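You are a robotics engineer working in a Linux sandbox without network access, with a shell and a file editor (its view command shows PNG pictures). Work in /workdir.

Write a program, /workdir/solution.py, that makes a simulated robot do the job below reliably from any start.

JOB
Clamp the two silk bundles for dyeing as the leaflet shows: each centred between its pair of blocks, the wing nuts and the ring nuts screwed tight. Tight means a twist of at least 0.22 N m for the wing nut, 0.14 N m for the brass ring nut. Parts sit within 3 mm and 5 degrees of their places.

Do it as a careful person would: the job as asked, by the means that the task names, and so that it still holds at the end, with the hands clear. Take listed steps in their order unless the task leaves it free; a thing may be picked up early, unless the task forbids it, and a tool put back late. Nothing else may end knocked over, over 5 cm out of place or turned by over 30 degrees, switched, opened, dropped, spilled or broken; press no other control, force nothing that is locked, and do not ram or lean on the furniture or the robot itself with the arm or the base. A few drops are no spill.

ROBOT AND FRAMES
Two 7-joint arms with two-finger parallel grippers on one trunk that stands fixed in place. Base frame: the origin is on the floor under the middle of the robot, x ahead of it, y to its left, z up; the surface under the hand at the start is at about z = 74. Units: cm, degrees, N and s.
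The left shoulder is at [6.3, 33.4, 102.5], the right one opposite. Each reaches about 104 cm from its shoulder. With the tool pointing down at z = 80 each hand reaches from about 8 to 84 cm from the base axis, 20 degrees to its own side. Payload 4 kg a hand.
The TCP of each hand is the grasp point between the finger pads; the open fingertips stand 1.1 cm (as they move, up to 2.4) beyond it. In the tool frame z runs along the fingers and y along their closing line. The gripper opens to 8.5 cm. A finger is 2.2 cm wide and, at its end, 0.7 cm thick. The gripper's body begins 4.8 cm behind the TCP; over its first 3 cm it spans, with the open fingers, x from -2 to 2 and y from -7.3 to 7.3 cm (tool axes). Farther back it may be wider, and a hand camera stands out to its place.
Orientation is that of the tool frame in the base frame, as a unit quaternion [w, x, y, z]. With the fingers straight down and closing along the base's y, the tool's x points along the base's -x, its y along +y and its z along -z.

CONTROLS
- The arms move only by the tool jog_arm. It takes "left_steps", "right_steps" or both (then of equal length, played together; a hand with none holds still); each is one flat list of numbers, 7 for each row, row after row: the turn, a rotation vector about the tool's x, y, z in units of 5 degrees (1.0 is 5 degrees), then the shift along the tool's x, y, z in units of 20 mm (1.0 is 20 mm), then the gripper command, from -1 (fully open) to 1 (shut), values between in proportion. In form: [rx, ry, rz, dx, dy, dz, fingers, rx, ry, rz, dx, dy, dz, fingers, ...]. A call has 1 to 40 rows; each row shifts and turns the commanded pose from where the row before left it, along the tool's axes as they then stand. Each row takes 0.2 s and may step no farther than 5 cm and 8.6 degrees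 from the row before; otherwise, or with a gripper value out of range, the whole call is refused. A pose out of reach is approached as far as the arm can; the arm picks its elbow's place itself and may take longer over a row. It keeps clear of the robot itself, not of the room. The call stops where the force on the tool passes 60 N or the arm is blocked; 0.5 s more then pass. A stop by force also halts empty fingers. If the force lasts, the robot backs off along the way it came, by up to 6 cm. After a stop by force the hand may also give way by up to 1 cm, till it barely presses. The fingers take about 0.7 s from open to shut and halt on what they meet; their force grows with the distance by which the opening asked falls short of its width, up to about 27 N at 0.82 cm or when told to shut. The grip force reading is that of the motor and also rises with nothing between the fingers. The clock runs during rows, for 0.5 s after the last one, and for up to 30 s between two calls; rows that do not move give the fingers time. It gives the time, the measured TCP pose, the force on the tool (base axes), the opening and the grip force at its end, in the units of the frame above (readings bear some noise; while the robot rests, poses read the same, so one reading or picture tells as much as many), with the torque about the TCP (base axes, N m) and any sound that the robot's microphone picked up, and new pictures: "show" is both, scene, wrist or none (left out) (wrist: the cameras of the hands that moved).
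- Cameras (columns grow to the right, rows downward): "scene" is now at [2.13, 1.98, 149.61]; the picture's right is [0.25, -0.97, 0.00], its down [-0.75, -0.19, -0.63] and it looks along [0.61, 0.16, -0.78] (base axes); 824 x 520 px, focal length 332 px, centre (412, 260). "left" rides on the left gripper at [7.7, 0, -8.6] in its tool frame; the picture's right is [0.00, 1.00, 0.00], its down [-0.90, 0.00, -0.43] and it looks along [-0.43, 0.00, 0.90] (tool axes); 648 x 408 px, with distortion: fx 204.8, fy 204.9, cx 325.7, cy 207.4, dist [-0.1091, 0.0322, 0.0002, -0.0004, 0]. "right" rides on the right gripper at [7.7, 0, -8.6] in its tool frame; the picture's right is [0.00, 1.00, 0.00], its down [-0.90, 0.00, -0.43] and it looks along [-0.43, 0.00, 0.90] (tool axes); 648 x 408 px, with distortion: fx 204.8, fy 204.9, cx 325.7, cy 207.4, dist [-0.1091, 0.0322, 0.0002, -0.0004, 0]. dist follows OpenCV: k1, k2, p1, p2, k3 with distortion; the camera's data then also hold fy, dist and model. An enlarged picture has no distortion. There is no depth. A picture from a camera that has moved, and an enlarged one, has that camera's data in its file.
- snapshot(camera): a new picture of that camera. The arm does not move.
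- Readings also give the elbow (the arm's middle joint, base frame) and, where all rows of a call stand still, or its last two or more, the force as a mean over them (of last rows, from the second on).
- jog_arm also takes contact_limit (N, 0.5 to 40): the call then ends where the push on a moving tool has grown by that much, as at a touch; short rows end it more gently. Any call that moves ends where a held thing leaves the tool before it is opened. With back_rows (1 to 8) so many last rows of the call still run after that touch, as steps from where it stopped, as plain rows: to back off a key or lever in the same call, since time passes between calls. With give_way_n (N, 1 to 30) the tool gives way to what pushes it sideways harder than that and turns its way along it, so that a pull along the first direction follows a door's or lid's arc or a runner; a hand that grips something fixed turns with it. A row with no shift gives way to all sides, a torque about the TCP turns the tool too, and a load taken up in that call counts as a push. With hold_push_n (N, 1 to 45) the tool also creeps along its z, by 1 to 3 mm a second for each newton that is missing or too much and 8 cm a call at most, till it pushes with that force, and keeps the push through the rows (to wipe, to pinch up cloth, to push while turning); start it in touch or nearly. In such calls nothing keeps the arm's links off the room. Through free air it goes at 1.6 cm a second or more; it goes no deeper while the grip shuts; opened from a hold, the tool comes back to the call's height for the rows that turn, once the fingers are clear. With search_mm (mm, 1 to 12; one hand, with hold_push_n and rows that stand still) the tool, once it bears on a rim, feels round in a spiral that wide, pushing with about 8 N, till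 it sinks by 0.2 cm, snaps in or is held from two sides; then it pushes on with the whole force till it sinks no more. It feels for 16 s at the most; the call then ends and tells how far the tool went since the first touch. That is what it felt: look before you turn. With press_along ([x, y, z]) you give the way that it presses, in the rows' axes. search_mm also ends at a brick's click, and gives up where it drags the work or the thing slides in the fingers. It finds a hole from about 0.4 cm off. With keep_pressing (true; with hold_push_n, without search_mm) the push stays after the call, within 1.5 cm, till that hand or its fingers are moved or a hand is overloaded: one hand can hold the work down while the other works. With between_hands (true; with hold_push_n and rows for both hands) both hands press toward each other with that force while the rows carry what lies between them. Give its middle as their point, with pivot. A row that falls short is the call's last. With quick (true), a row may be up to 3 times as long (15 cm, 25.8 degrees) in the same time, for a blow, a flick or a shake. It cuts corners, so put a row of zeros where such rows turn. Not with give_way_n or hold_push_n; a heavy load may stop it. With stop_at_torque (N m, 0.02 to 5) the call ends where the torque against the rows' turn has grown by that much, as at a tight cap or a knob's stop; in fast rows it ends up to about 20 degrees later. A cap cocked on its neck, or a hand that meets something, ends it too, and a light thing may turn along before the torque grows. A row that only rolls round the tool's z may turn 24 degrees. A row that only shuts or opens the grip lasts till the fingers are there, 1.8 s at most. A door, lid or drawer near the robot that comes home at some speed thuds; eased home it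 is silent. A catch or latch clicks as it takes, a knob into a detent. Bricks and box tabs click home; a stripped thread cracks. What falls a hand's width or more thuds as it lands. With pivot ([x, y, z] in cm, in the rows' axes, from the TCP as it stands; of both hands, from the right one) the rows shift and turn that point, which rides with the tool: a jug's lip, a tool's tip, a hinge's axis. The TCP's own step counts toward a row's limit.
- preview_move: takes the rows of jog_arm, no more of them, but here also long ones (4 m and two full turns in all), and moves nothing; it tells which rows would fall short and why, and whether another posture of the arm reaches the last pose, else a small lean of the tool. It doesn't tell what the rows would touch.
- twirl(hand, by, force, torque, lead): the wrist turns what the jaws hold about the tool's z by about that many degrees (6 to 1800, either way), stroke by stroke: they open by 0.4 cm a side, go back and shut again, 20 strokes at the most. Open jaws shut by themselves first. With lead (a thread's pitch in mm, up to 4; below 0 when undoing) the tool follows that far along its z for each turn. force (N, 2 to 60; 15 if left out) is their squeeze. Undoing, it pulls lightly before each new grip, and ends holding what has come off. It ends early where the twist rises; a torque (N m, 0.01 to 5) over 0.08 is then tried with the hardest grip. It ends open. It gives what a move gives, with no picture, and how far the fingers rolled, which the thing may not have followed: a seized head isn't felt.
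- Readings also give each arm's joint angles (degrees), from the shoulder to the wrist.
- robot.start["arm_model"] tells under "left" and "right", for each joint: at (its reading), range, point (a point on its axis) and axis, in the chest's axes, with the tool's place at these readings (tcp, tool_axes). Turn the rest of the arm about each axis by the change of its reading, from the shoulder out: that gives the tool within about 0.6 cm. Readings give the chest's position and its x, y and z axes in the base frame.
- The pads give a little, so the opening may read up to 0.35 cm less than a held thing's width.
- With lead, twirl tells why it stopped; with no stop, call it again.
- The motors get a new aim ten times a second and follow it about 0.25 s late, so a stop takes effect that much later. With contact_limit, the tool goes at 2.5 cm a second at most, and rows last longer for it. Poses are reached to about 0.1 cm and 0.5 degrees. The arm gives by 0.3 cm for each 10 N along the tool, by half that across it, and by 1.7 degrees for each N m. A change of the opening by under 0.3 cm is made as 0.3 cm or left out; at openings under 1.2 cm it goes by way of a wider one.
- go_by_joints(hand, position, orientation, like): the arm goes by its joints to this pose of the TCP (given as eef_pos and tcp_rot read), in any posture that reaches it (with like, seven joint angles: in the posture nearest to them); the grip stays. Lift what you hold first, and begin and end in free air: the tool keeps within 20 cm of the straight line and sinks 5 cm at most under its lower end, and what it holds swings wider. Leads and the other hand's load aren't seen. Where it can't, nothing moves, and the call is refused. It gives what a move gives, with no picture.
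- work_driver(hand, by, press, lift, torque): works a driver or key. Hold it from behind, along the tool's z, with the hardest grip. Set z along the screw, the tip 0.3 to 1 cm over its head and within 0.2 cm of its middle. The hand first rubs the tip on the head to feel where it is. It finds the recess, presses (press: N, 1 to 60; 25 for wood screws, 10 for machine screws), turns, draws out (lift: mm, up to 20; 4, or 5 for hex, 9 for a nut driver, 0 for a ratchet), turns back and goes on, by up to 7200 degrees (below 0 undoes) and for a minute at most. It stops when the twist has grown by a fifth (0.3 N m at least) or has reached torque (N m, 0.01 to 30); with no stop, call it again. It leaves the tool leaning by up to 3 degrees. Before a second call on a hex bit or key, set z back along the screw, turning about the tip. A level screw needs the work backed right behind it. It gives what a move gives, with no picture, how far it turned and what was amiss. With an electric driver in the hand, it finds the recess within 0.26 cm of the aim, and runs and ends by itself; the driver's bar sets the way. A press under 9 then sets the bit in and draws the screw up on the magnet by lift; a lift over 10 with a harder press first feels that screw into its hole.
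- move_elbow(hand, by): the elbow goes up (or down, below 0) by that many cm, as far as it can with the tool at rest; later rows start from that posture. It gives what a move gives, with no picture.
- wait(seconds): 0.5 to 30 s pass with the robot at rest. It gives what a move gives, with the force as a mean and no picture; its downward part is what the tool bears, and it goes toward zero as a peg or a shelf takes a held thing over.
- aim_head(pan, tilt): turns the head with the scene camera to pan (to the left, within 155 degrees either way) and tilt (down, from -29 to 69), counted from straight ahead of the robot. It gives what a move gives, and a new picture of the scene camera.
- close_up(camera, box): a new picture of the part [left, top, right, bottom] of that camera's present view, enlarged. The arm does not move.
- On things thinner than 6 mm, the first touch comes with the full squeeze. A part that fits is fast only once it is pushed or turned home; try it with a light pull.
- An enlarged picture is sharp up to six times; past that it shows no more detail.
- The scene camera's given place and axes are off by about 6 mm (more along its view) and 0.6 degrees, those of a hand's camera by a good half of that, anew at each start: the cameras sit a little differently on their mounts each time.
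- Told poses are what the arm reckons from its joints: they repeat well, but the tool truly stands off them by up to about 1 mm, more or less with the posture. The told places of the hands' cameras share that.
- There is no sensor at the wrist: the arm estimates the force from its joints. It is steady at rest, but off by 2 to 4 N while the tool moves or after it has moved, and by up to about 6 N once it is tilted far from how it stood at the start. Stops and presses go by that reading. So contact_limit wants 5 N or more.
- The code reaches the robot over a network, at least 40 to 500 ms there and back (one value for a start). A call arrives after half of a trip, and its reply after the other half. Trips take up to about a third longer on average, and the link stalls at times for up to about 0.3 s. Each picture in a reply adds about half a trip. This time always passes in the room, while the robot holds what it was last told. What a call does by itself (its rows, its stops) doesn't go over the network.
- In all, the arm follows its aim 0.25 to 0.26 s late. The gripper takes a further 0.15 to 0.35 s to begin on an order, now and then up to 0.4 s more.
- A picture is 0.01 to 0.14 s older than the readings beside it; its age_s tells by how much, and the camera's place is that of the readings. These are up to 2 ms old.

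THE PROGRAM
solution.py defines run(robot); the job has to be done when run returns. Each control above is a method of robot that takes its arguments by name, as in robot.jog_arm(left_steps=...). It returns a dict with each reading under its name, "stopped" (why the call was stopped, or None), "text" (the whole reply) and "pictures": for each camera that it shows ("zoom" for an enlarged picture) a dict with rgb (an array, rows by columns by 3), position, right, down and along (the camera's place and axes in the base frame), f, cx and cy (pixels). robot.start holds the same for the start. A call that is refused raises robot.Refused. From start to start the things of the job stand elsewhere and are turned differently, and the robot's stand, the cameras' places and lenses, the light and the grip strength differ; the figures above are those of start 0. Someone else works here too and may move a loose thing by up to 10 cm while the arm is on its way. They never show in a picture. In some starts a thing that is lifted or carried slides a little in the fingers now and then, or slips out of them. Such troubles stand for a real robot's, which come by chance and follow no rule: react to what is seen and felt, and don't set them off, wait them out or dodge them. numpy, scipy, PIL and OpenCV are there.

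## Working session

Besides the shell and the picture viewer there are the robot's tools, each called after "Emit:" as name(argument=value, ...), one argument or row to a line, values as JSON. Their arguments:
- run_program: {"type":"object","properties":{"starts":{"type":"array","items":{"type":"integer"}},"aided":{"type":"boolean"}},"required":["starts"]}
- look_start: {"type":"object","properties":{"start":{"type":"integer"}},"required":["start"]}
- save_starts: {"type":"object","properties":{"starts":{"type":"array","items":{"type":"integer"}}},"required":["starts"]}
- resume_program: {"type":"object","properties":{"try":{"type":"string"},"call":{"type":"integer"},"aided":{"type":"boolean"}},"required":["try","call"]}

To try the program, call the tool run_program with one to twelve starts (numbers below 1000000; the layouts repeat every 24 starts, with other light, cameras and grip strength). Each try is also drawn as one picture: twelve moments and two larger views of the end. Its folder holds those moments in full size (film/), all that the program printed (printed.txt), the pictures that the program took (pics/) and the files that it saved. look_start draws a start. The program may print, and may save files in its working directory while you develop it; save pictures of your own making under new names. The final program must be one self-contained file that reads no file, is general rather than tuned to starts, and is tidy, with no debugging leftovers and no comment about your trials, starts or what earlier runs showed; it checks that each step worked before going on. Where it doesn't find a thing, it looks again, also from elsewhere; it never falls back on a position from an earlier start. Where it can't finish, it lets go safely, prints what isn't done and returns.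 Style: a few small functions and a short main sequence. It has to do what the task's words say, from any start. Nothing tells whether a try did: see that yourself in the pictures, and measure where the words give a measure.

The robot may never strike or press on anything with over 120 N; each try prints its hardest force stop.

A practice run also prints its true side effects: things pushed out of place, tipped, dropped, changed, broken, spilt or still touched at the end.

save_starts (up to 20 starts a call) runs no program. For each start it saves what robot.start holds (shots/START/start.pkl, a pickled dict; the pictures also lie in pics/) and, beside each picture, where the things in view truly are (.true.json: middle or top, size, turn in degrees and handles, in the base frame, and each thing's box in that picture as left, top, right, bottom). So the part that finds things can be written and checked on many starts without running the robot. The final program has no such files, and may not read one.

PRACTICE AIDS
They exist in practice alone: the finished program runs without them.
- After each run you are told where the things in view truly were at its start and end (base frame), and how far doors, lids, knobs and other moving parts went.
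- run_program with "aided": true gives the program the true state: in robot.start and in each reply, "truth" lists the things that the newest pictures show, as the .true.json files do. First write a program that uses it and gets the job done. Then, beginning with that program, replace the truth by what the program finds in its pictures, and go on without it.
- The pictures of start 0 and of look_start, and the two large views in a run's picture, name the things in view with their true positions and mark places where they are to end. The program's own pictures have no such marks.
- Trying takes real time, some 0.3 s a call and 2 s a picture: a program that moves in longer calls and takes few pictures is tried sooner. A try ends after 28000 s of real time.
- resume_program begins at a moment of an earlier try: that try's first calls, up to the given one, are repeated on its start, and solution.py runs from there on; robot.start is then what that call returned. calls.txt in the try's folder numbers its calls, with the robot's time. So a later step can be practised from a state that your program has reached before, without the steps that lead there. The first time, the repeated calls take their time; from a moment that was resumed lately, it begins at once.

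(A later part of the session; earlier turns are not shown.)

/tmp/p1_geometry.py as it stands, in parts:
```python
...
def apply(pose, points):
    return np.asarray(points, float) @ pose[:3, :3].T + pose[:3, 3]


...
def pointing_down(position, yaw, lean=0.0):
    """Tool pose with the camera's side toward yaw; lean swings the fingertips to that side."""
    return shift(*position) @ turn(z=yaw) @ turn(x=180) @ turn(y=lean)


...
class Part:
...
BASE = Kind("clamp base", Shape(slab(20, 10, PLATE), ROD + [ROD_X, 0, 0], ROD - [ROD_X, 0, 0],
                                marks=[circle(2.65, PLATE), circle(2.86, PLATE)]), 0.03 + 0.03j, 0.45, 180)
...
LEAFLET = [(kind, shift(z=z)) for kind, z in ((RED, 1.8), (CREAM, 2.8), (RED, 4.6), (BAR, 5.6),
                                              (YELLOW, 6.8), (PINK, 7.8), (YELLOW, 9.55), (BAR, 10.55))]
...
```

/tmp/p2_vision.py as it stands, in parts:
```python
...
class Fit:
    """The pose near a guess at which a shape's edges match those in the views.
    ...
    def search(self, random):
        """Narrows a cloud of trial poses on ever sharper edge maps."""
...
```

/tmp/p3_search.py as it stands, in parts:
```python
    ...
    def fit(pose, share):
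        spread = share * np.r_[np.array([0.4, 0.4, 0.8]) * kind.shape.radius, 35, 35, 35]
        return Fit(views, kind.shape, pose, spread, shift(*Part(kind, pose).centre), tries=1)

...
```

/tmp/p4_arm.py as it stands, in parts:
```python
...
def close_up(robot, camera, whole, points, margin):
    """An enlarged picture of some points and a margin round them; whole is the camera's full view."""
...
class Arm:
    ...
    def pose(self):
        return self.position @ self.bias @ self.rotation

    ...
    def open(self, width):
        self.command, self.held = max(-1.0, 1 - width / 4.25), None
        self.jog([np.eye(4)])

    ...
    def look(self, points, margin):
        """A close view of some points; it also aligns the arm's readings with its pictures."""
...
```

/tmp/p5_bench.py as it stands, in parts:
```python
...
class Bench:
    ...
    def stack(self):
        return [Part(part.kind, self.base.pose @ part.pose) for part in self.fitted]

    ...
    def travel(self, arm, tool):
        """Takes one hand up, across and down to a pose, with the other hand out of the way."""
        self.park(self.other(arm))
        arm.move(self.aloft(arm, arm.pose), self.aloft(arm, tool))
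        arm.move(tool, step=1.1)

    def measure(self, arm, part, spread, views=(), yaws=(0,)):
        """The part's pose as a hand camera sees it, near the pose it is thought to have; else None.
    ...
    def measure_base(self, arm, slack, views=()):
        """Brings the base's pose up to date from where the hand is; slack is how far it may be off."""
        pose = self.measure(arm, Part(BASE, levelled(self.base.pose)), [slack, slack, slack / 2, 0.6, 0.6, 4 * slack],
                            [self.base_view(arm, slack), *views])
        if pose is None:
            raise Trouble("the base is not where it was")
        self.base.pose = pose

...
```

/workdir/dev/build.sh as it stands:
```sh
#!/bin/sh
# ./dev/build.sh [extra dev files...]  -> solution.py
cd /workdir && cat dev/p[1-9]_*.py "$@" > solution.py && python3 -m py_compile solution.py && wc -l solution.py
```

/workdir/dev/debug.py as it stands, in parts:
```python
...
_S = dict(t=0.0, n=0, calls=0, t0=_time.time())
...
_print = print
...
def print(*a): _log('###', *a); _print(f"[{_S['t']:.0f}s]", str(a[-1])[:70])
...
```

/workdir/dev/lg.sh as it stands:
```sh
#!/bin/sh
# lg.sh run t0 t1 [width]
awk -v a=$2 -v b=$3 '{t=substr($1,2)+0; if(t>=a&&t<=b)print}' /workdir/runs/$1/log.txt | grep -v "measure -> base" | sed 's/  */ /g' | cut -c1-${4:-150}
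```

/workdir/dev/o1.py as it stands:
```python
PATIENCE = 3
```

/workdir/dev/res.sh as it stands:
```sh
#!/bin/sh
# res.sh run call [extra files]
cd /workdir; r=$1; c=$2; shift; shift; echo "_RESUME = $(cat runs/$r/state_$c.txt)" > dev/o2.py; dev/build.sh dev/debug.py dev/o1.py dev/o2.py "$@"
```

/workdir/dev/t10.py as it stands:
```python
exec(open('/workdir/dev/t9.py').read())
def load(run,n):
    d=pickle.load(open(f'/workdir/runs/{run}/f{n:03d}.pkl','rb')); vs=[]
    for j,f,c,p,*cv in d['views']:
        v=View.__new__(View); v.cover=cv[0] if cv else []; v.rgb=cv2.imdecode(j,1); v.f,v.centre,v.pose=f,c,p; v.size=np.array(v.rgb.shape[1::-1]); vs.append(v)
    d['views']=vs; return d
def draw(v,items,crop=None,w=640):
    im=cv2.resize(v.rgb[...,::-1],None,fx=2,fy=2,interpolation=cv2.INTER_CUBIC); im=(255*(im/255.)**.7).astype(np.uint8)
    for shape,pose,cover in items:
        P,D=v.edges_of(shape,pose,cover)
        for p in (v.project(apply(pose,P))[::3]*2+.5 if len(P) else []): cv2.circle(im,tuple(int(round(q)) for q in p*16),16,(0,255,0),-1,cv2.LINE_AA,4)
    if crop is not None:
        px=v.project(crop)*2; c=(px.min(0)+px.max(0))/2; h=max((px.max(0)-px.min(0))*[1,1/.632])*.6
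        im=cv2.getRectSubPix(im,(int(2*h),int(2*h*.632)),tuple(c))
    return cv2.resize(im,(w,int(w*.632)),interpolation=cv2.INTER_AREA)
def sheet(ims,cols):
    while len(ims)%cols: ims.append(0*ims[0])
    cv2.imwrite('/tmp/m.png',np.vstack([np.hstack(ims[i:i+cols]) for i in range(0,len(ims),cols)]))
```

View /tmp/m.png

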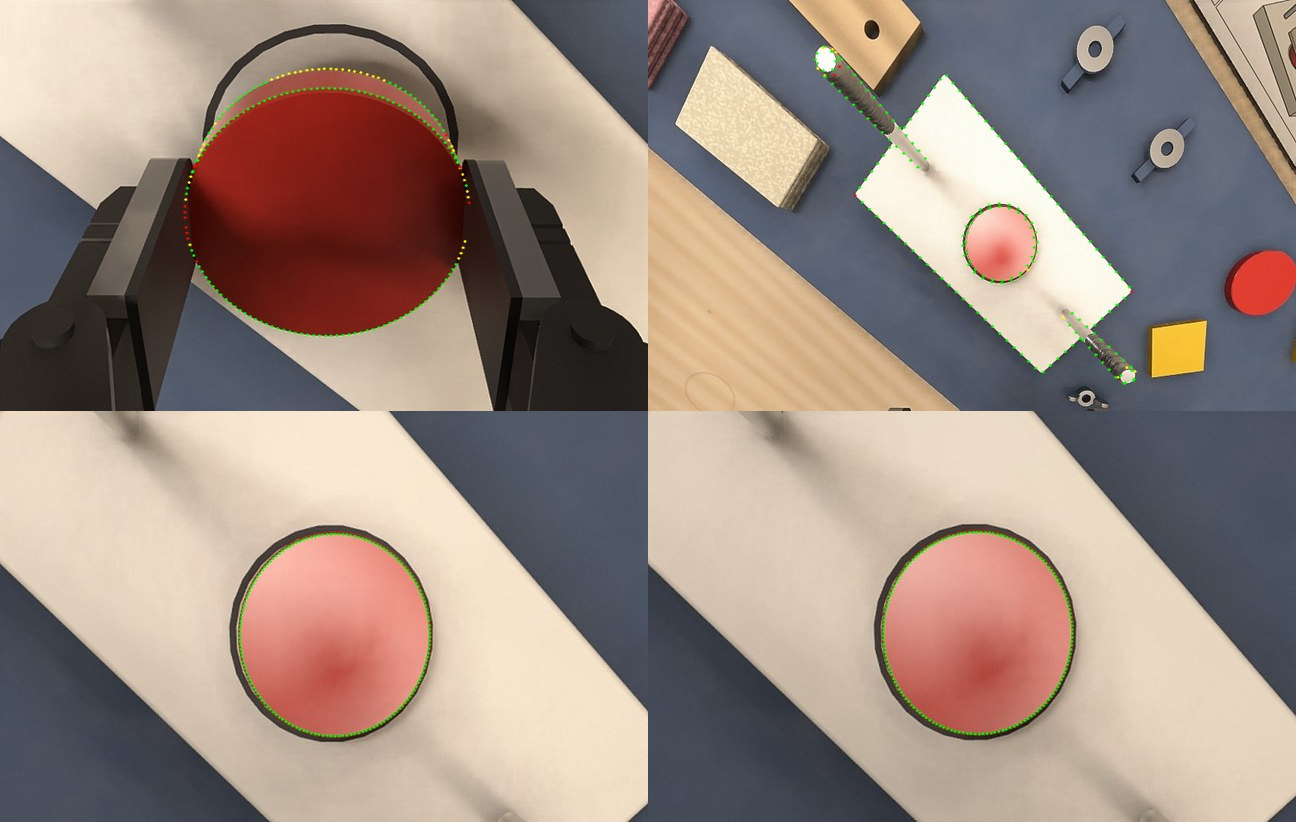

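```bash
cd /workdir; cat dev/t9.py | head -30; cat > dev/t16.py <<'E'
import sys,re
exec(open('/workdir/dev/t10.py').read())
run=sys.argv[1]; idx=[int(a) for a in sys.argv[2].split(',')]; t0,t1=float(sys.argv[3]),float(sys.argv[4]); every=int(sys.argv[5]) if len(sys.argv)>5 else 1
n=0;k=0
for l in open(f'/workdir/runs/{run}/log.txt'):
    m=re.search(r'STATE n=(\d+)',l)
    if m: n=int(m.group(1))
    m=re.match(r'\[(\d+)s c(\d+)\]\s+fit(\d+) base',l)
    if m and t0<=int(m.group(1))<=t1:
        k+=1
        if k%every: continue
        d=load(run,int(m.group(3))); base=d['pose']
        parts=[Part(kk,base@p) for kk,p in LEAFLET[:n]]
        out=''
        for i in idx:
            if i>=n: continue
            cov=[p.triangles for j,p in enumerate(parts) if j!=i]+[Part(BASE,base).triangles]
            f=Fit(d['views'][:1],parts[i].kind.shape,parts[i].pose,[.5,.5,0.01,0,0,3*(parts[i].kind.period>0)],None,cov,tries=1)
            e=(inv(base)@f.pose)[:3,3]
            out+=f' | {i}: {e[0]:+.2f} {e[1]:+.2f} s{f.support:.2f}'
        print(m.group(1),'c'+m.group(2),'f'+m.group(3),'n',n,'cam',np.round(apply(inv(base),d['views'][0].pose[:3,3])),out)
E
OMP_NUM_THREADS=1 OPENBLAS_NUM_THREADS=1 python3 dev/t16.py 025_start253 0 160 2300 | awk '$NF!="s0.00"' | head -70; grep -E "tighten|Trouble|take " runs/025_start253/log.txt | grep -v "take ->" | cut -c1-110
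```

```text
import glob
exec(''.join(open(f).read() for f in sorted(glob.glob('/workdir/dev/p[1-9]_*.py'))))
import pickle,time,json,sys,types
np.set_printoptions(precision=2, suppress=True, linewidth=200)
_KINDS = {k.name: k for k in globals().values() if isinstance(k,Kind)}
def state(run,n):
    d=eval(open(f'/workdir/runs/{run}/state_{n}.txt').read()); b=Bench(types.SimpleNamespace(start=pickle.load(open('/workdir/shots/0/start.pkl','rb'))))
    up = lambda L: [Part(_KINDS[k], np.array(p), *r) for k, p, *r in L]
    b.head_correction=np.array(d['head']); b.mat, b.base = np.array(d['mat']), Part(BASE, np.array(d['base'])); b.loose, b.rails, b.fitted = up(d['loose']), up(d['rails']), up(d['fitted']); return b
161 c72 f16 n 0 cam [-0.  0. 28.] 
184 c90 f18 n 0 cam [-0. -0. 28.] 
214 c108 f24 n 1 cam [-10.  -0.  30.]  | 0: -0.12 -0.19 s0.45
235 c120 f29 n 1 cam [ 0.  0. 28.]  | 0: +0.46 -0.57 s0.07
256 c136 f31 n 1 cam [ 0. -0. 28.]  | 0: +0.48 -0.56 s0.09
[84s c39] take red block right at [ 62.74 -16.08  74.7 ] grasp [-0.01 -0.    2.38] lean 5 roll -2>5  real 166
[184s c91] take cream bundle left at [52.33 29.06 74.71] grasp [-2.5  0.   2.6] lean 0 roll -79>-66  real 279
[256s c137] take red block right at [72.26 -6.07 74.7 ] grasp [-0.02 -0.02  2.45] lean 10 roll 24>5  real 385
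[271s c143] ### Trouble: the red block is not where it was
[356s c195] take red block right at [70.49  1.95 74.81] grasp [-0.01 -0.02  2.45] lean 10 roll 5>5  real 496
[424s c238] take clamp bar left at [62.99 34.13 74.61] grasp [0.   0.   2.32] lean 0 roll 90>-68  real 571
[476s c265] take yellow block left at [64.09 -5.77 74.7 ] grasp [ 0.   -0.    2.39] lean 0 roll -3>-68  real 6
[524s c298] take pink bundle left at [52.37 40.33 74.7 ] grasp [0.  0.  2.6] lean 0 roll 79>-68  real 688
[571s c327] take yellow block right at [ 74.04 -14.28  74.7 ] grasp [-0.04  0.    2.55] lean 10 roll 36>53  re
[621s c362] take clamp bar left at [72.49 34.11 74.62] grasp [0.   0.   2.32] lean 0 roll 90>-68  real 805
[669s c389] take washer left at [72.36 15.49 75.5 ] grasp [-0.04  0.    2.11] lean 5 roll 16>30  real 860
[704s c411] take washer left at [72.33  7.46 75.5 ] grasp [-0.04  0.    2.11] lean 5 roll 22>-16  real 896
[743s c440] take wing nut left at [50.48 -5.55 74.99] grasp [-0.  -0.   2.7] lean 0 roll -49>-61  real 935
[944s c535] take wing nut left at [55.4  -3.56 74.7 ] grasp [-0.  -0.   2.7] lean 0 roll -21>-75  real 1189
[1160s c633] tighten STATE n=12
[1228s c673] tighten STATE n=12
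[1364s c756] tighten STATE n=12
[1414s c783] take ring nut left at [ 50.28 -15.58  74.7 ] grasp [-0.   -0.    4.19] lean 0 roll -47>-62  real 
[1802s c972] take ring nut left at [ 55.77 -15.59  74.7 ] grasp [-0.   -0.    4.19] lean 0 roll -43>-81  real 
```

```bash
cd /workdir; cat > dev/peek.py <<'E'
def run(robot):
    for cam in "scene", "left", "right":
        r = robot.snapshot(camera=cam)
        print(cam, [(t["name"][:9], t["centre"]) for t in r.get("truth") or [] if t["name"][:3] in ("red", "cre") or "base" in t["name"]])
E
cp dev/peek.py solution.py
```

```text
(no output)
```

Emit:
resume_program(
  try="025_start253",
  call=137,
  aided=true,
)

```text
start 253: the program ran to its end; ended at 258 s after 3 calls; force stops 0; side effects: none; picture: runs/026_start253/film.png
truly, at the start (base frame, cm): clamp base middle [59.5, 11.5, 82.7], turned -90.0 degrees; red round block middle [72.5, -6.0, 75.4], turned 90.0 degrees; red round block middle [63.0, -16.0, 75.4], turned 90.0 degrees; cream silk bundle middle [52.5, 29.0, 75.8], turned 93.0 degrees; clamp bar middle [72.5, 34.0, 75.5], turned 90.0 degrees; yellow square block middle [74.3, -14.2, 75.4], turned -40.0 degrees; yellow square block middle [64.3, -5.7, 75.4], turned 143.0 degrees; pink silk bundle middle [52.5, 40.2, 75.8], turned 88.0 degrees; clamp bar middle [63.0, 34.0, 75.5], turned 90.0 degrees; steel washer middle [72.5, 15.5, 75.8], turned 90.0 degrees; steel washer middle [72.5, 7.5, 75.8], turned 90.0 degrees; wing nut middle [55.6, -3.5, 75.8], turned -58.0 degrees; brass ring nut middle [56.0, -15.5, 77.0], turned 90.0 degrees; wing nut middle [50.5, -5.5, 75.8], turned 90.0 degrees; brass ring nut middle [50.5, -15.5, 77.0], turned 90.0 degrees; blue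 work board middle [62.0, 11.5, 74.8], turned -90.0 degrees
truly, at the end (base frame, cm): clamp base middle [59.5, 11.5, 82.7], turned -90.0 degrees; red round block middle [72.5, -6.0, 75.4], turned 90.0 degrees; cream silk bundle middle [59.5, 11.5, 78.6], turned 90.0 degrees; clamp bar middle [72.5, 34.0, 75.5], turned 90.0 degrees; yellow square block middle [74.3, -14.2, 75.4], turned -40.0 degrees; yellow square block middle [64.3, -5.7, 75.4], turned 143.0 degrees; pink silk bundle middle [52.5, 40.2, 75.8], turned 88.0 degrees; clamp bar middle [63.0, 34.0, 75.5], turned 90.0 degrees; steel washer middle [72.5, 15.5, 75.8], turned 90.0 degrees; steel washer middle [72.5, 7.5, 75.8], turned 90.0 degrees; wing nut middle [55.6, -3.5, 75.8], turned -58.0 degrees; brass ring nut middle [56.0, -15.5, 77.0], turned 90.0 degrees; wing nut middle [50.5, -5.5, 75.8], turned 90.0 degrees; brass ring nut middle [50.5, -15.5, 77.0], turned 90.0 degrees; blue work board middle [62.0, 11.5, 74.8], turned -90.0 degrees; clamp leaflet middle [89.1, 7.6, 87.3], turned -90.0 degrees
scene [('clamp bas', [59.5, 11.5, 82.7]), ('red round', [72.5, -6.0, 75.4]), ('red round', [59.5, 11.3, 77.2]), ('cream sil', [59.5, 11.5, 78.6])]
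left [('clamp bas', [59.5, 11.5, 82.7]), ('red round', [72.5, -6.0, 75.4]), ('red round', [59.5, 11.3, 77.2]), ('cream sil', [59.5, 11.5, 78.6])]
right [('clamp bas', [59.5, 11.5, 82.7]), ('red round', [72.5, -6.0, 75.4]), ('cream sil', [59.5, 11.5, 78.6])]
```

Emit:
resume_program(
  try="025_start253",
  call=91,
  aided=true,
)

```text
start 253: the program ran to its end; ended at 186 s after 3 calls; force stops 0; side effects: none; picture: runs/027_start253/film.png
truly, at the start (base frame, cm): clamp base middle [59.5, 11.5, 82.7], turned -90.0 degrees; red round block middle [72.5, -6.0, 75.4], turned 90.0 degrees; red round block middle [63.0, -16.0, 75.4], turned 90.0 degrees; cream silk bundle middle [52.5, 29.0, 75.8], turned 93.0 degrees; clamp bar middle [72.5, 34.0, 75.5], turned 90.0 degrees; yellow square block middle [74.3, -14.2, 75.4], turned -40.0 degrees; yellow square block middle [64.3, -5.7, 75.4], turned 143.0 degrees; pink silk bundle middle [52.5, 40.2, 75.8], turned 88.0 degrees; clamp bar middle [63.0, 34.0, 75.5], turned 90.0 degrees; steel washer middle [72.5, 15.5, 75.8], turned 90.0 degrees; steel washer middle [72.5, 7.5, 75.8], turned 90.0 degrees; wing nut middle [55.6, -3.5, 75.8], turned -58.0 degrees; brass ring nut middle [56.0, -15.5, 77.0], turned 90.0 degrees; wing nut middle [50.5, -5.5, 75.8], turned 90.0 degrees; brass ring nut middle [50.5, -15.5, 77.0], turned 90.0 degrees; blue work board middle [62.0, 11.5, 74.8], turned -90.0 degrees
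truly, at the end (base frame, cm): clamp base middle [59.5, 11.5, 82.7], turned -90.0 degrees; red round block middle [72.5, -6.0, 75.4], turned 90.0 degrees; red round block middle [59.5, 11.4, 77.2], turned 122.0 degrees; cream silk bundle middle [52.5, 29.0, 75.8], turned 93.0 degrees; clamp bar middle [72.5, 34.0, 75.5], turned 90.0 degrees; yellow square block middle [74.3, -14.2, 75.4], turned -40.0 degrees; yellow square block middle [64.3, -5.7, 75.4], turned 143.0 degrees; pink silk bundle middle [52.5, 40.2, 75.8], turned 88.0 degrees; clamp bar middle [63.0, 34.0, 75.5], turned 90.0 degrees; steel washer middle [72.5, 15.5, 75.8], turned 90.0 degrees; steel washer middle [72.5, 7.5, 75.8], turned 90.0 degrees; wing nut middle [55.6, -3.5, 75.8], turned -58.0 degrees; brass ring nut middle [56.0, -15.5, 77.0], turned 90.0 degrees; wing nut middle [50.5, -5.5, 75.8], turned 90.0 degrees; brass ring nut middle [50.5, -15.5, 77.0], turned 90.0 degrees; blue work board middle [62.0, 11.5, 74.8], turned -90.0 degrees
scene [('clamp bas', [59.5, 11.5, 82.7]), ('red round', [72.5, -6.0, 75.4]), ('red round', [59.5, 11.4, 77.2]), ('cream sil', [52.5, 29.0, 75.8])]
left [('clamp bas', [59.5, 11.5, 82.7]), ('red round', [72.5, -6.0, 75.4]), ('red round', [59.5, 11.4, 77.2]), ('cream sil', [52.5, 29.0, 75.8])]
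right [('clamp bas', [59.5, 11.5, 82.7]), ('red round', [72.5, -6.0, 75.4]), ('red round', [59.5, 11.4, 77.2]), ('cream sil', [52.5, 29.0, 75.8])]
```

Emit:
resume_program(
  try="025_start253",
  call=440,
  aided=true,
)

```text
start 253: the program ran to its end; ended at 745 s after 3 calls; force stops 0; side effects: none; picture: runs/028_start253/film.png
truly, at the start (base frame, cm): clamp base middle [59.5, 11.5, 82.7], turned -90.0 degrees; red round block middle [72.5, -6.0, 75.4], turned 90.0 degrees; red round block middle [63.0, -16.0, 75.4], turned 90.0 degrees; cream silk bundle middle [52.5, 29.0, 75.8], turned 93.0 degrees; clamp bar middle [72.5, 34.0, 75.5], turned 90.0 degrees; yellow square block middle [74.3, -14.2, 75.4], turned -40.0 degrees; yellow square block middle [64.3, -5.7, 75.4], turned 143.0 degrees; pink silk bundle middle [52.5, 40.2, 75.8], turned 88.0 degrees; clamp bar middle [63.0, 34.0, 75.5], turned 90.0 degrees; steel washer middle [72.5, 15.5, 75.8], turned 90.0 degrees; steel washer middle [72.5, 7.5, 75.8], turned 90.0 degrees; wing nut middle [55.6, -3.5, 75.8], turned -58.0 degrees; brass ring nut middle [56.0, -15.5, 77.0], turned 90.0 degrees; wing nut middle [50.5, -5.5, 75.8], turned 90.0 degrees; brass ring nut middle [50.5, -15.5, 77.0], turned 90.0 degrees; blue work board middle [62.0, 11.5, 74.8], turned -90.0 degrees
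truly, at the end (base frame, cm): clamp base middle [59.5, 11.5, 82.7], turned -90.0 degrees; red round block middle [59.5, 11.5, 80.0], turned 107.0 degrees; cream silk bundle middle [59.5, 11.5, 78.6], turned 90.0 degrees; clamp bar middle [59.5, 11.5, 86.0], turned -90.0 degrees; yellow square block middle [59.5, 11.5, 84.9], turned 0.0 degrees; pink silk bundle middle [59.4, 11.6, 83.5], turned -90.0 degrees; clamp bar middle [59.6, 11.5, 81.1], turned -90.0 degrees; steel washer middle [59.5, 3.9, 86.8], turned 89.0 degrees; steel washer middle [59.5, 19.1, 86.8], turned 60.0 degrees; wing nut middle [55.6, -3.5, 75.8], turned -58.0 degrees; brass ring nut middle [56.0, -15.5, 77.0], turned 90.0 degrees; wing nut middle [50.5, -5.5, 75.8], turned 90.0 degrees; brass ring nut middle [50.5, -15.5, 77.0], turned 90.0 degrees; blue work board middle [62.0, 11.5, 74.8], turned -90.0 degrees; clamp leaflet middle [89.1, 7.6, 87.3], turned -90.0 degrees; blue tie-dyed t-shirt middle [62.2, -45.4, 77.2], its own corners (two of the hem, then the upper outer ends) [[70.1, -44.9, 74.1], [62.9, -45.9, 74.1], [57.2, -35.6, 74.1], [67.7, -53.1, 74.1]], the middle of its top edge [53.8, -43.2, 74.5], 20% lying open
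scene [('clamp bas', [59.5, 11.5, 82.7]), ('red round', [59.5, 11.5, 80.0]), ('cream sil', [59.5, 11.5, 78.6])]
left [('clamp bas', [59.5, 11.5, 82.7]), ('red round', [59.5, 11.5, 80.0]), ('cream sil', [59.5, 11.5, 78.6])]
right [('clamp bas', [59.5, 11.5, 82.7]), ('red round', [59.5, 11.5, 80.0]), ('cream sil', [59.5, 11.5, 78.6])]
```

```bash
cd /workdir; cat > dev/e12.py <<'E'
_LAST = 0
def _AFTER(b):
    for arm in b.arms:
        v = arm.look(b.stack[0].corners, 6)
        cv2.imwrite(f'side_{arm.side}.png', v.rgb[..., ::-1])
        _print(arm.side, [(t["name"][:9], t["centre"], t.get('box')) for t in _S.get("truth") or [] if t["name"][:3] in ("red", "cre") or "base" in t["name"]])
E
dev/res.sh 025_start253 440 dev/e12.py
```

```text
1714 solution.py
```

Emit:
resume_program(
  try="025_start253",
  call=440,
  aided=true,
)

```text
start 253: the program ran to its end; ended at 752 s after 8 calls; force stops 0; side effects: none; picture: runs/029_start253/film.png
truly, at the start (base frame, cm): clamp base middle [59.5, 11.5, 82.7], turned -90.0 degrees; red round block middle [72.5, -6.0, 75.4], turned 90.0 degrees; red round block middle [63.0, -16.0, 75.4], turned 90.0 degrees; cream silk bundle middle [52.5, 29.0, 75.8], turned 93.0 degrees; clamp bar middle [72.5, 34.0, 75.5], turned 90.0 degrees; yellow square block middle [74.3, -14.2, 75.4], turned -40.0 degrees; yellow square block middle [64.3, -5.7, 75.4], turned 143.0 degrees; pink silk bundle middle [52.5, 40.2, 75.8], turned 88.0 degrees; clamp bar middle [63.0, 34.0, 75.5], turned 90.0 degrees; steel washer middle [72.5, 15.5, 75.8], turned 90.0 degrees; steel washer middle [72.5, 7.5, 75.8], turned 90.0 degrees; wing nut middle [55.6, -3.5, 75.8], turned -58.0 degrees; brass ring nut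 middle [56.0, -15.5, 77.0], turned 90.0 degrees; wing nut middle [50.5, -5.5, 75.8], turned 90.0 degrees; brass ring nut middle [50.5, -15.5, 77.0], turned 90.0 degrees; blue work board middle [62.0, 11.5, 74.8], turned -90.0 degrees
truly, at the end (base frame, cm): clamp base middle [59.5, 11.5, 82.7], turned -90.0 degrees; red round block middle [59.5, 11.5, 80.0], turned 107.0 degrees; red round block middle [59.5, 11.3, 77.2], turned 122.0 degrees; cream silk bundle middle [59.5, 11.5, 78.6], turned 90.0 degrees; clamp bar middle [59.5, 11.5, 86.0], turned -90.0 degrees; yellow square block middle [59.5, 11.5, 84.9], turned 0.0 degrees; pink silk bundle middle [59.4, 11.6, 83.5], turned -90.0 degrees; clamp bar middle [59.6, 11.5, 81.1], turned -90.0 degrees; steel washer middle [59.5, 3.9, 86.8], turned 89.0 degrees; steel washer middle [59.5, 19.1, 86.8], turned 60.0 degrees; wing nut middle [55.6, -3.5, 75.8], turned -58.0 degrees; brass ring nut middle [56.0, -15.5, 77.0], turned 90.0 degrees; wing nut middle [50.5, -5.5, 75.8], turned 90.0 degrees; brass ring nut middle [50.5, -15.5, 77.0], turned 90.0 degrees; blue tie-dyed t-shirt middle [62.2, -45.4, 77.2], its own corners (two of the hem, then the upper outer ends) [[70.1, -44.9, 74.1], [62.9, -45.9, 74.1], [57.2, -35.6, 74.1], [67.7, -53.1, 74.1]], the middle of its top edge [53.8, -43.2, 74.5], 20% lying open
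[751s] The clamp is built and tight.
left [('clamp bas', [59.5, 11.5, 82.7], None), ('red round', [59.5, 11.5, 80.0], None), ('red round', [59.5, 11.3, 77.2], None), ('cream sil', [59.5, 11.5, 78.6], None)]
right [('clamp bas', [59.5, 11.5, 82.7], None), ('red round', [59.5, 11.5, 80.0], None), ('red round', [59.5, 11.3, 77.2], None), ('cream sil', [59.5, 11.5, 78.6], None)]
[751s] END real 7
```

```bash
cd /workdir; dev/res.sh 025_start253 783 dev/e12.py; dev/lg.sh 025_start253 1150 1420 200 | grep -v " fit" | grep -v "measure ->"
```

```text
1714 solution.py
[1152s c631] regrip -> 11 height 0.130 screwed 1476 w 1.58 real 1483
[1160s c633] tighten STATE n=12
[1176s c639] jog r [54.36, 5.51, 79.08] F [0.7, -3.8, 17.6] Mz 0.33 w 0.0 j [44, 50, -8, 114, 135, 41, -158] 
[1191s c649] regrip -> 11 height 0.065 screwed 1654 w 1.58 real 1566
[1191s c649] twist_home 
[1216s c668] twist_home -> False 0.32/1.58 0.26/1.58 0.24/1.58 0.11/1.58 0.25/1.58 0.28/1.58 0.30/1.58 0.13/1.58 0.26/1.58 0.15/1.58 0.21/1.58 0.29/1.58 0.38/1.58 0.32/1.58 0.38/1.58 0.24/1.58 0.24/1.
[1228s c673] tighten STATE n=12
[1252s c683] jog r [53.5, 11.45, 78.75] F [1.3, -3.4, 15.3] Mz 0.16 w 0.0 j [60, 60, -2, 107, 126, 56, -167] 
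[1261s c689] regrip -> 10 height 0.113 screwed 1489 w 1.58 real 1712
[1261s c689] twist_home 
[1286s c708] twist_home -> False 0.18/1.58 0.41/1.58 0.11/1.58 0.38/1.58 0.37/1.58 0.10/1.58 0.27/1.58 0.32/1.58 0.16/1.58 0.27/1.58 0.34/1.58 0.29/1.58 0.40/1.58 0.24/1.58 0.38/1.58 0.39/1.58 0.40/1.
[1300s c715] regrip -> 10 height 0.071 screwed 1679 w 1.58 real 1830
[1300s c715] twist_home 
[1326s c735] twist_home -> False 0.26/1.58 0.35/1.55 0.28/1.48 0.50/1.48 0.26/1.48 0.23/1.48 0.20/1.48 0.37/1.48 0.32/1.48 0.46/1.48 0.40/1.48 0.39/1.48 0.32/1.48 0.62/1.51 0.80/1.51 0.70/1.51 0.81/1.
[1342s c743] regrip -> 10 height 0.012 screwed 1879 w 1.58 real 1932
[1342s c743] twist_home 
[1352s c751] twist_home -> True 0.19/1.55 0.25/1.48 1.13/1.55 1.46/1.58 1.50/1.66 1.59/1.69 1.70/1.73 1.96/1.76
[1364s c756] tighten STATE n=12
[1384s c766] jog r [54.32, 5.66, 79.07] F [-0.8, -3.2, 15.7] Mz 0.17 w 0.0 j [45, 50, -7, 114, 136, 40, -160] 
[1393s c772] regrip -> 11 height 0.035 screwed 1844 w 1.58 real 2013
[1393s c772] twist_home 
[1402s c778] twist_home -> True 0.21/1.55 0.35/1.48 1.63/1.55 1.80/1.69 1.78/1.73 2.13/1.80
[1414s c783] plan STATE n=12
[1414s c783] take ring nut left at [ 50.28 -15.58 74.7 ] grasp [-0. -0. 4.19] lean 0 roll -47>-62 real 2046
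```

Emit:
resume_program(
  try="025_start253",
  call=783,
  aided=true,
)

```text
start 253: the program ran to its end; ended at 1426 s after 8 calls; force stops 0; side effects: none; picture: runs/030_start253/film.png
truly, at the start (base frame, cm): clamp base middle [59.5, 11.5, 82.7], turned -90.0 degrees; red round block middle [72.5, -6.0, 75.4], turned 90.0 degrees; red round block middle [63.0, -16.0, 75.4], turned 90.0 degrees; cream silk bundle middle [52.5, 29.0, 75.8], turned 93.0 degrees; clamp bar middle [72.5, 34.0, 75.5], turned 90.0 degrees; yellow square block middle [74.3, -14.2, 75.4], turned -40.0 degrees; yellow square block middle [64.3, -5.7, 75.4], turned 143.0 degrees; pink silk bundle middle [52.5, 40.2, 75.8], turned 88.0 degrees; clamp bar middle [63.0, 34.0, 75.5], turned 90.0 degrees; steel washer middle [72.5, 15.5, 75.8], turned 90.0 degrees; steel washer middle [72.5, 7.5, 75.8], turned 90.0 degrees; wing nut middle [55.6, -3.5, 75.8], turned -58.0 degrees; brass ring nut middle [56.0, -15.5, 77.0], turned 90.0 degrees; wing nut middle [50.5, -5.5, 75.8], turned 90.0 degrees; brass ring nut middle [50.5, -15.5, 77.0], turned 90.0 degrees; blue work board middle [62.0, 11.5, 74.8], turned -90.0 degrees
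truly, at the end (base frame, cm): clamp base middle [59.9, 11.6, 82.7], turned -94.0 degrees; red round block middle [60.0, 11.5, 80.0], turned 103.0 degrees; cream silk bundle middle [59.9, 11.5, 78.6], turned 86.0 degrees; clamp bar middle [59.9, 11.6, 86.0], turned -94.0 degrees; yellow square block middle [59.9, 11.6, 85.0], turned -4.0 degrees; pink silk bundle middle [59.8, 11.6, 83.6], turned -94.0 degrees; clamp bar middle [60.0, 11.5, 81.1], turned -94.0 degrees; steel washer middle [59.3, 4.1, 86.8], turned 84.0 degrees; steel washer middle [60.5, 19.1, 86.8], turned 55.0 degrees; wing nut middle [60.5, 19.1, 87.9], turned -161.0 degrees; brass ring nut middle [56.0, -15.4, 77.0], turned 90.0 degrees; wing nut middle [59.4, 4.1, 87.9], turned 18.0 degrees; brass ring nut middle [50.5, -15.4, 77.0], turned 90.0 degrees; blue tie-dyed t-shirt middle [62.2, -45.4, 77.2], its own corners (two of the hem, then the upper outer ends) [[70.1, -44.9, 74.1], [62.9, -45.9, 74.1], [57.2, -35.6, 74.1], [67.7, -53.1, 74.1]], the middle of its top edge [53.8, -43.2, 74.5], 20% lying open
[1425s] The clamp is built and tight.
left [('clamp bas', [59.9, 11.6, 82.7], None), ('red round', [60.0, 11.5, 80.0], None), ('red round', [59.9, 11.3, 77.2], None), ('cream sil', [59.9, 11.5, 78.6], None)]
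right [('clamp bas', [59.9, 11.6, 82.7], None), ('red round', [60.0, 11.5, 80.0], None), ('cream sil', [59.9, 11.5, 78.6], None)]
[1425s] END real 817
```

```bash
cd /workdir; sed -n 108,138p runs/025_start253/calls.txt | cut -c1-260; cp dev/peek.py solution.py
```

```text
108 215.6 s close_up
109 217.1 s jog_arm
110 222.6 s jog_arm
111 222.8 s close_up
112 223.9 s close_up
113 225.5 s jog_arm
114 226.4 s jog_arm
115 228.1 s jog_arm
116 229.0 s jog_arm
117 230.7 s jog_arm
118 232.0 s jog_arm
119 235.1 s jog_arm
120 235.3 s close_up
121 236.1 s close_up
122 238.3 s jog_arm
123 241.2 s jog_arm
124 242.3 s jog_arm
125 243.2 s jog_arm
126 245.1 s jog_arm
127 246.1 s jog_arm
128 246.9 s jog_arm
129 247.8 s jog_arm
130 248.7 s jog_arm
131 249.6 s jog_arm
132 250.7 s jog_arm
133 252.0 s jog_arm
134 253.3 s jog_arm
135 256.4 s jog_arm
136 256.6 s close_up
137 257.2 s close_up
138 259.1 s jog_arm
```

Emit:
resume_program(
  try="025_start253",
  call=121,
  aided=true,
)

```text
start 253: the program ran to its end; ended at 237 s after 3 calls; force stops 0; side effects: none; picture: runs/031_start253/film.png
truly, at the start (base frame, cm): clamp base middle [59.5, 11.5, 82.7], turned -90.0 degrees; red round block middle [72.5, -6.0, 75.4], turned 90.0 degrees; red round block middle [63.0, -16.0, 75.4], turned 90.0 degrees; cream silk bundle middle [52.5, 29.0, 75.8], turned 93.0 degrees; clamp bar middle [72.5, 34.0, 75.5], turned 90.0 degrees; yellow square block middle [74.3, -14.2, 75.4], turned -40.0 degrees; yellow square block middle [64.3, -5.7, 75.4], turned 143.0 degrees; pink silk bundle middle [52.5, 40.2, 75.8], turned 88.0 degrees; clamp bar middle [63.0, 34.0, 75.5], turned 90.0 degrees; steel washer middle [72.5, 15.5, 75.8], turned 90.0 degrees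; steel washer middle [72.5, 7.5, 75.8], turned 90.0 degrees; wing nut middle [55.6, -3.5, 75.8], turned -58.0 degrees; brass ring nut middle [56.0, -15.5, 77.0], turned 90.0 degrees; wing nut middle [50.5, -5.5, 75.8], turned 90.0 degrees; brass ring nut middle [50.5, -15.5, 77.0], turned 90.0 degrees; blue work board middle [62.0, 11.5, 74.8], turned -90.0 degrees
truly, at the end (base frame, cm): clamp base middle [59.5, 11.5, 82.7], turned -90.0 degrees; red round block middle [72.5, -6.0, 75.4], turned 90.0 degrees; cream silk bundle middle [59.5, 11.4, 78.6], turned 89.0 degrees; clamp bar middle [72.5, 34.0, 75.5], turned 90.0 degrees; yellow square block middle [74.3, -14.2, 75.4], turned -40.0 degrees; yellow square block middle [64.3, -5.7, 75.4], turned 143.0 degrees; pink silk bundle middle [52.5, 40.2, 75.8], turned 88.0 degrees; clamp bar middle [63.0, 34.0, 75.5], turned 90.0 degrees; steel washer middle [72.5, 15.5, 75.8], turned 90.0 degrees; steel washer middle [72.5, 7.5, 75.8], turned 90.0 degrees; wing nut middle [55.6, -3.5, 75.8], turned -58.0 degrees; brass ring nut middle [56.0, -15.5, 77.0], turned 90.0 degrees; wing nut middle [50.5, -5.5, 75.8], turned 90.0 degrees; brass ring nut middle [50.5, -15.5, 77.0], turned 90.0 degrees; blue work board middle [62.0, 11.5, 74.8], turned -90.0 degrees; blue tie-dyed t-shirt middle [62.2, -45.4, 77.2], its own corners (two of the hem, then the upper outer ends) [[70.1, -44.9, 74.1], [62.9, -45.9, 74.1], [57.2, -35.6, 74.1], [67.7, -53.1, 74.1]], the middle of its top edge [53.8, -43.2, 74.5], 20% lying open
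scene [('clamp bas', [59.5, 11.5, 82.7]), ('red round', [72.5, -6.0, 75.4]), ('red round', [59.5, 11.4, 77.2]), ('cream sil', [59.5, 11.4, 78.6])]
left [('clamp bas', [59.5, 11.5, 82.7]), ('red round', [72.5, -6.0, 75.4]), ('red round', [59.5, 11.4, 77.2]), ('cream sil', [59.5, 11.4, 78.6])]
right [('clamp bas', [59.5, 11.5, 82.7]), ('red round', [72.5, -6.0, 75.4]), ('cream sil', [59.5, 11.4, 78.6])]
```

```bash
cd /workdir; ls runs/025_start253 | grep -v "^f[0-9]" | grep -v state_; ls runs/025_start253/film runs/031_start253/pics; cat runs/031_start253/pics/*left*.json | head -c 1500
```

```text
calls.txt
film
film.png
log.txt
pics
printed.txt
solution.py
runs/025_start253/film:
00_0s.png
01_55s.png
02_125s.png
03_208s.png
04_328s.png
05_508s.png
06_773s.png
07_957s.png
08_1186s.png
09_1464s.png
10_1806s.png
11_2209s.png

runs/031_start253/pics:
149_zoom.json
149_zoom.png
150_scene.json
150_scene.png
151_left.json
151_left.png
152_right.json
152_right.png
{"position": [59.12, 11.35, 102.36], "right": [-1.0, 0.0081, -0.0073], "down": [0.0041, 0.9016, 0.4326], "along": [0.0101, 0.4325, -0.9016], "f": 204.8, "cx": 325.7, "cy": 207.4, "fy": 204.9, "dist": [-0.1091, 0.0322, 0.0002, -0.0004, 0], "model": "radial", "age_s": 0.037}
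```

```bash
cd /workdir; cat > solution.py <<'E'
def run(robot):
    r = robot.close_up(camera="scene", box=[330,220,470,308])
    print([t for t in r["truth"] if t["name"][:3] in ("red",) or "base" in t["name"]])
E
```

```text
(no output)
```

Emit:
resume_program(
  try="025_start253",
  call=121,
  aided=true,
)

```text
start 253: the program ran to its end; ended at 236 s after 1 calls; force stops 0; side effects: none; picture: runs/032_start253/film.png
truly, at the start (base frame, cm): clamp base middle [59.5, 11.5, 82.7], turned -90.0 degrees; red round block middle [72.5, -6.0, 75.4], turned 90.0 degrees; red round block middle [63.0, -16.0, 75.4], turned 90.0 degrees; cream silk bundle middle [52.5, 29.0, 75.8], turned 93.0 degrees; clamp bar middle [72.5, 34.0, 75.5], turned 90.0 degrees; yellow square block middle [74.3, -14.2, 75.4], turned -40.0 degrees; yellow square block middle [64.3, -5.7, 75.4], turned 143.0 degrees; pink silk bundle middle [52.5, 40.2, 75.8], turned 88.0 degrees; clamp bar middle [63.0, 34.0, 75.5], turned 90.0 degrees; steel washer middle [72.5, 15.5, 75.8], turned 90.0 degrees; steel washer middle [72.5, 7.5, 75.8], turned 90.0 degrees; wing nut middle [55.6, -3.5, 75.8], turned -58.0 degrees; brass ring nut middle [56.0, -15.5, 77.0], turned 90.0 degrees; wing nut middle [50.5, -5.5, 75.8], turned 90.0 degrees; brass ring nut middle [50.5, -15.5, 77.0], turned 90.0 degrees; blue work board middle [62.0, 11.5, 74.8], turned -90.0 degrees
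truly, at the end (base frame, cm): clamp base middle [59.5, 11.5, 82.7], turned -90.0 degrees; red round block middle [72.5, -6.0, 75.4], turned 90.0 degrees; red round block middle [59.5, 11.4, 77.2], turned 122.0 degrees; cream silk bundle middle [59.5, 11.4, 78.6], turned 89.0 degrees; clamp bar middle [72.5, 34.0, 75.5], turned 90.0 degrees; yellow square block middle [74.3, -14.2, 75.4], turned -40.0 degrees; yellow square block middle [64.3, -5.7, 75.4], turned 143.0 degrees; pink silk bundle middle [52.5, 40.2, 75.8], turned 88.0 degrees; clamp bar middle [63.0, 34.0, 75.5], turned 90.0 degrees; steel washer middle [72.5, 15.5, 75.8], turned 90.0 degrees; steel washer middle [72.5, 7.5, 75.8], turned 90.0 degrees; wing nut middle [55.6, -3.5, 75.8], turned -58.0 degrees; brass ring nut middle [56.0, -15.5, 77.0], turned 90.0 degrees; wing nut middle [50.5, -5.5, 75.8], turned 90.0 degrees; brass ring nut middle [50.5, -15.5, 77.0], turned 90.0 degrees; blue work board middle [62.0, 11.5, 74.8], turned -90.0 degrees
[{'name': 'clamp base', 'centre': [59.5, 11.5, 82.7], 'size': [20.0, 10.0, 15.6], 'yaw': -90.0, 'tilt': 0, 'foot_top_z': [74.9, 90.5]}, {'name': 'red round block', 'centre': [72.5, -6.0, 75.4], 'size': [5.2, 5.2, 1.0], 'yaw': 90.0, 'tilt': 0, 'foot_top_z': [74.9, 75.9]}, {'name': 'red round block', 'centre': [59.5, 11.4, 77.2], 'size': [5.2, 5.2, 1.0], 'yaw': 122.0, 'tilt': 0, 'foot_top_z': [76.7, 77.7]}]
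```

```bash
cd /workdir; cat > dev/e12.py <<'E'
def _side(b, n=None, arm=None):
    arm = arm or b.arms[1]; views = []
    keep = b.base.pose.copy(); fitted = b.fitted
    if n: b.fitted = [Part(k, p) for k, p in LEAFLET[:n]]
    arm.open(8.5)
    for y in -7, 7:
        tool = pointing_down(b.base.pose[:3, 3] + [-19, y, 6], -1.5 * y, 62)
        b.travel(arm, tool)
        views.append(arm.look(b.base.corners, 0.5))
    b.measure_base(arm, 1.0, views[:1]); b.measure_base(arm, 0.3, views[:1])
    out = ''
    for i, p in enumerate(b.stack[:8]):
        s = b.measure(arm, p, [0.5, 0.5, 0.1, 0, 0, 3], views)
        if s is not None:
            e = inv(p.pose) @ s; out += f'{i}:{e[0,3]:+.2f},{e[1,3]:+.2f},{e[2,3]:+.2f} '
    _print('side', out); b.fitted = fitted
E
cat > /tmp/x.py <<'E'
_LAST = 0
def _AFTER(b): _side(b, max(len(b.fitted), _N))
E
echo "_N=1" > /tmp/n.py; dev/res.sh 025_start253 91 dev/e12.py /tmp/x.py /tmp/n.py
```

```text
1727 solution.py
```

Emit:
resume_program(
  try="025_start253",
  call=91,
)

```text
start 253: the program ran to its end; ended at 214 s after 15 calls; force stops 0; side effects: none; picture: runs/033_start253/film.png
truly, at the start (base frame, cm): clamp base middle [59.5, 11.5, 82.7], turned -90.0 degrees; red round block middle [72.5, -6.0, 75.4], turned 90.0 degrees; red round block middle [63.0, -16.0, 75.4], turned 90.0 degrees; cream silk bundle middle [52.5, 29.0, 75.8], turned 93.0 degrees; clamp bar middle [72.5, 34.0, 75.5], turned 90.0 degrees; yellow square block middle [74.3, -14.2, 75.4], turned -40.0 degrees; yellow square block middle [64.3, -5.7, 75.4], turned 143.0 degrees; pink silk bundle middle [52.5, 40.2, 75.8], turned 88.0 degrees; clamp bar middle [63.0, 34.0, 75.5], turned 90.0 degrees; steel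 washer middle [72.5, 15.5, 75.8], turned 90.0 degrees; steel washer middle [72.5, 7.5, 75.8], turned 90.0 degrees; wing nut middle [55.6, -3.5, 75.8], turned -58.0 degrees; brass ring nut middle [56.0, -15.5, 77.0], turned 90.0 degrees; wing nut middle [50.5, -5.5, 75.8], turned 90.0 degrees; brass ring nut middle [50.5, -15.5, 77.0], turned 90.0 degrees; blue work board middle [62.0, 11.5, 74.8], turned -90.0 degrees
truly, at the end (base frame, cm): clamp base middle [59.5, 11.5, 82.7], turned -90.0 degrees; red round block middle [72.5, -6.0, 75.4], turned 90.0 degrees; red round block middle [59.5, 11.4, 77.2], turned 122.0 degrees; cream silk bundle middle [52.5, 29.0, 75.8], turned 93.0 degrees; clamp bar middle [72.5, 34.0, 75.5], turned 90.0 degrees; yellow square block middle [74.3, -14.2, 75.4], turned -40.0 degrees; yellow square block middle [64.3, -5.7, 75.4], turned 143.0 degrees; pink silk bundle middle [52.5, 40.2, 75.8], turned 88.0 degrees; clamp bar middle [63.0, 34.0, 75.5], turned 90.0 degrees; steel washer middle [72.5, 15.5, 75.8], turned 90.0 degrees; steel washer middle [72.5, 7.5, 75.8], turned 90.0 degrees; wing nut middle [55.6, -3.5, 75.8], turned -58.0 degrees; brass ring nut middle [56.0, -15.5, 77.0], turned 90.0 degrees; wing nut middle [50.5, -5.5, 75.8], turned 90.0 degrees; brass ring nut middle [50.5, -15.5, 77.0], turned 90.0 degrees; blue work board middle [62.0, 11.5, 74.8], turned -90.0 degrees
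[194s] The clamp is built and tight.
side 0:-0.06,-0.02,+0.09 
[212s] END real 22
```

```bash
cd /workdir; echo "_N=2" > /tmp/n.py; dev/res.sh 025_start253 137 dev/e12.py /tmp/x.py /tmp/n.py
```

```text
1727 solution.py
```

Emit:
resume_program(
  try="025_start253",
  call=121,
)

```text
start 253: the program ran to its end; ended at 262 s after 15 calls; force stops 0; side effects: none; picture: runs/034_start253/film.png
truly, at the start (base frame, cm): clamp base middle [59.5, 11.5, 82.7], turned -90.0 degrees; red round block middle [72.5, -6.0, 75.4], turned 90.0 degrees; red round block middle [63.0, -16.0, 75.4], turned 90.0 degrees; cream silk bundle middle [52.5, 29.0, 75.8], turned 93.0 degrees; clamp bar middle [72.5, 34.0, 75.5], turned 90.0 degrees; yellow square block middle [74.3, -14.2, 75.4], turned -40.0 degrees; yellow square block middle [64.3, -5.7, 75.4], turned 143.0 degrees; pink silk bundle middle [52.5, 40.2, 75.8], turned 88.0 degrees; clamp bar middle [63.0, 34.0, 75.5], turned 90.0 degrees; steel washer middle [72.5, 15.5, 75.8], turned 90.0 degrees; steel washer middle [72.5, 7.5, 75.8], turned 90.0 degrees; wing nut middle [55.6, -3.5, 75.8], turned -58.0 degrees; brass ring nut middle [56.0, -15.5, 77.0], turned 90.0 degrees; wing nut middle [50.5, -5.5, 75.8], turned 90.0 degrees; brass ring nut middle [50.5, -15.5, 77.0], turned 90.0 degrees; blue work board middle [62.0, 11.5, 74.8], turned -90.0 degrees
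truly, at the end (base frame, cm): clamp base middle [59.5, 11.5, 82.7], turned -90.0 degrees; red round block middle [72.5, -6.0, 75.4], turned 90.0 degrees; red round block middle [59.5, 11.4, 77.2], turned 122.0 degrees; cream silk bundle middle [59.5, 11.4, 78.6], turned 89.0 degrees; clamp bar middle [72.5, 34.0, 75.5], turned 90.0 degrees; yellow square block middle [74.3, -14.2, 75.4], turned -40.0 degrees; yellow square block middle [64.3, -5.7, 75.4], turned 143.0 degrees; pink silk bundle middle [52.5, 40.2, 75.8], turned 88.0 degrees; clamp bar middle [63.0, 34.0, 75.5], turned 90.0 degrees; steel washer middle [72.5, 15.5, 75.8], turned 90.0 degrees; steel washer middle [72.5, 7.5, 75.8], turned 90.0 degrees; wing nut middle [55.6, -3.5, 75.8], turned -58.0 degrees; brass ring nut middle [56.0, -15.5, 77.0], turned 90.0 degrees; wing nut middle [50.5, -5.5, 75.8], turned 90.0 degrees; brass ring nut middle [50.5, -15.5, 77.0], turned 90.0 degrees; blue work board middle [62.0, 11.5, 74.8], turned -90.0 degrees
[243s] The clamp is built and tight.
side 0:+0.03,+0.17,+0.00 1:-0.08,-0.04,+0.06 
[261s] END real 22
```

Emit:
resume_program(
  try="025_start253",
  call=137,
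)

```text
start 253: the program ran to its end; ended at 286 s after 15 calls; force stops 0; side effects: none; picture: runs/035_start253/film.png
truly, at the start (base frame, cm): clamp base middle [59.5, 11.5, 82.7], turned -90.0 degrees; red round block middle [72.5, -6.0, 75.4], turned 90.0 degrees; red round block middle [63.0, -16.0, 75.4], turned 90.0 degrees; cream silk bundle middle [52.5, 29.0, 75.8], turned 93.0 degrees; clamp bar middle [72.5, 34.0, 75.5], turned 90.0 degrees; yellow square block middle [74.3, -14.2, 75.4], turned -40.0 degrees; yellow square block middle [64.3, -5.7, 75.4], turned 143.0 degrees; pink silk bundle middle [52.5, 40.2, 75.8], turned 88.0 degrees; clamp bar middle [63.0, 34.0, 75.5], turned 90.0 degrees; steel washer middle [72.5, 15.5, 75.8], turned 90.0 degrees; steel washer middle [72.5, 7.5, 75.8], turned 90.0 degrees; wing nut middle [55.6, -3.5, 75.8], turned -58.0 degrees; brass ring nut middle [56.0, -15.5, 77.0], turned 90.0 degrees; wing nut middle [50.5, -5.5, 75.8], turned 90.0 degrees; brass ring nut middle [50.5, -15.5, 77.0], turned 90.0 degrees; blue work board middle [62.0, 11.5, 74.8], turned -90.0 degrees
truly, at the end (base frame, cm): clamp base middle [59.5, 11.5, 82.7], turned -90.0 degrees; red round block middle [72.5, -6.0, 75.4], turned 90.0 degrees; red round block middle [59.5, 11.3, 77.2], turned 122.0 degrees; cream silk bundle middle [59.5, 11.5, 78.6], turned 90.0 degrees; clamp bar middle [72.5, 34.0, 75.5], turned 90.0 degrees; yellow square block middle [74.3, -14.2, 75.4], turned -40.0 degrees; yellow square block middle [64.3, -5.7, 75.4], turned 143.0 degrees; pink silk bundle middle [52.5, 40.2, 75.8], turned 88.0 degrees; clamp bar middle [63.0, 34.0, 75.5], turned 90.0 degrees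; steel washer middle [72.5, 15.5, 75.8], turned 90.0 degrees; steel washer middle [72.5, 7.5, 75.8], turned 90.0 degrees; wing nut middle [55.6, -3.5, 75.8], turned -58.0 degrees; brass ring nut middle [56.0, -15.5, 77.0], turned 90.0 degrees; wing nut middle [50.5, -5.5, 75.8], turned 90.0 degrees; brass ring nut middle [50.5, -15.5, 77.0], turned 90.0 degrees; blue work board middle [62.0, 11.5, 74.8], turned -90.0 degrees
[265s] The clamp is built and tight.
side 0:+0.04,+0.18,+0.01 1:+0.02,-0.03,+0.06 
[284s] END real 21
```

```bash
cd /workdir; dev/res.sh 025_start253 783 dev/e12.py /tmp/x.py /tmp/n.py
```

```text
1727 solution.py
```

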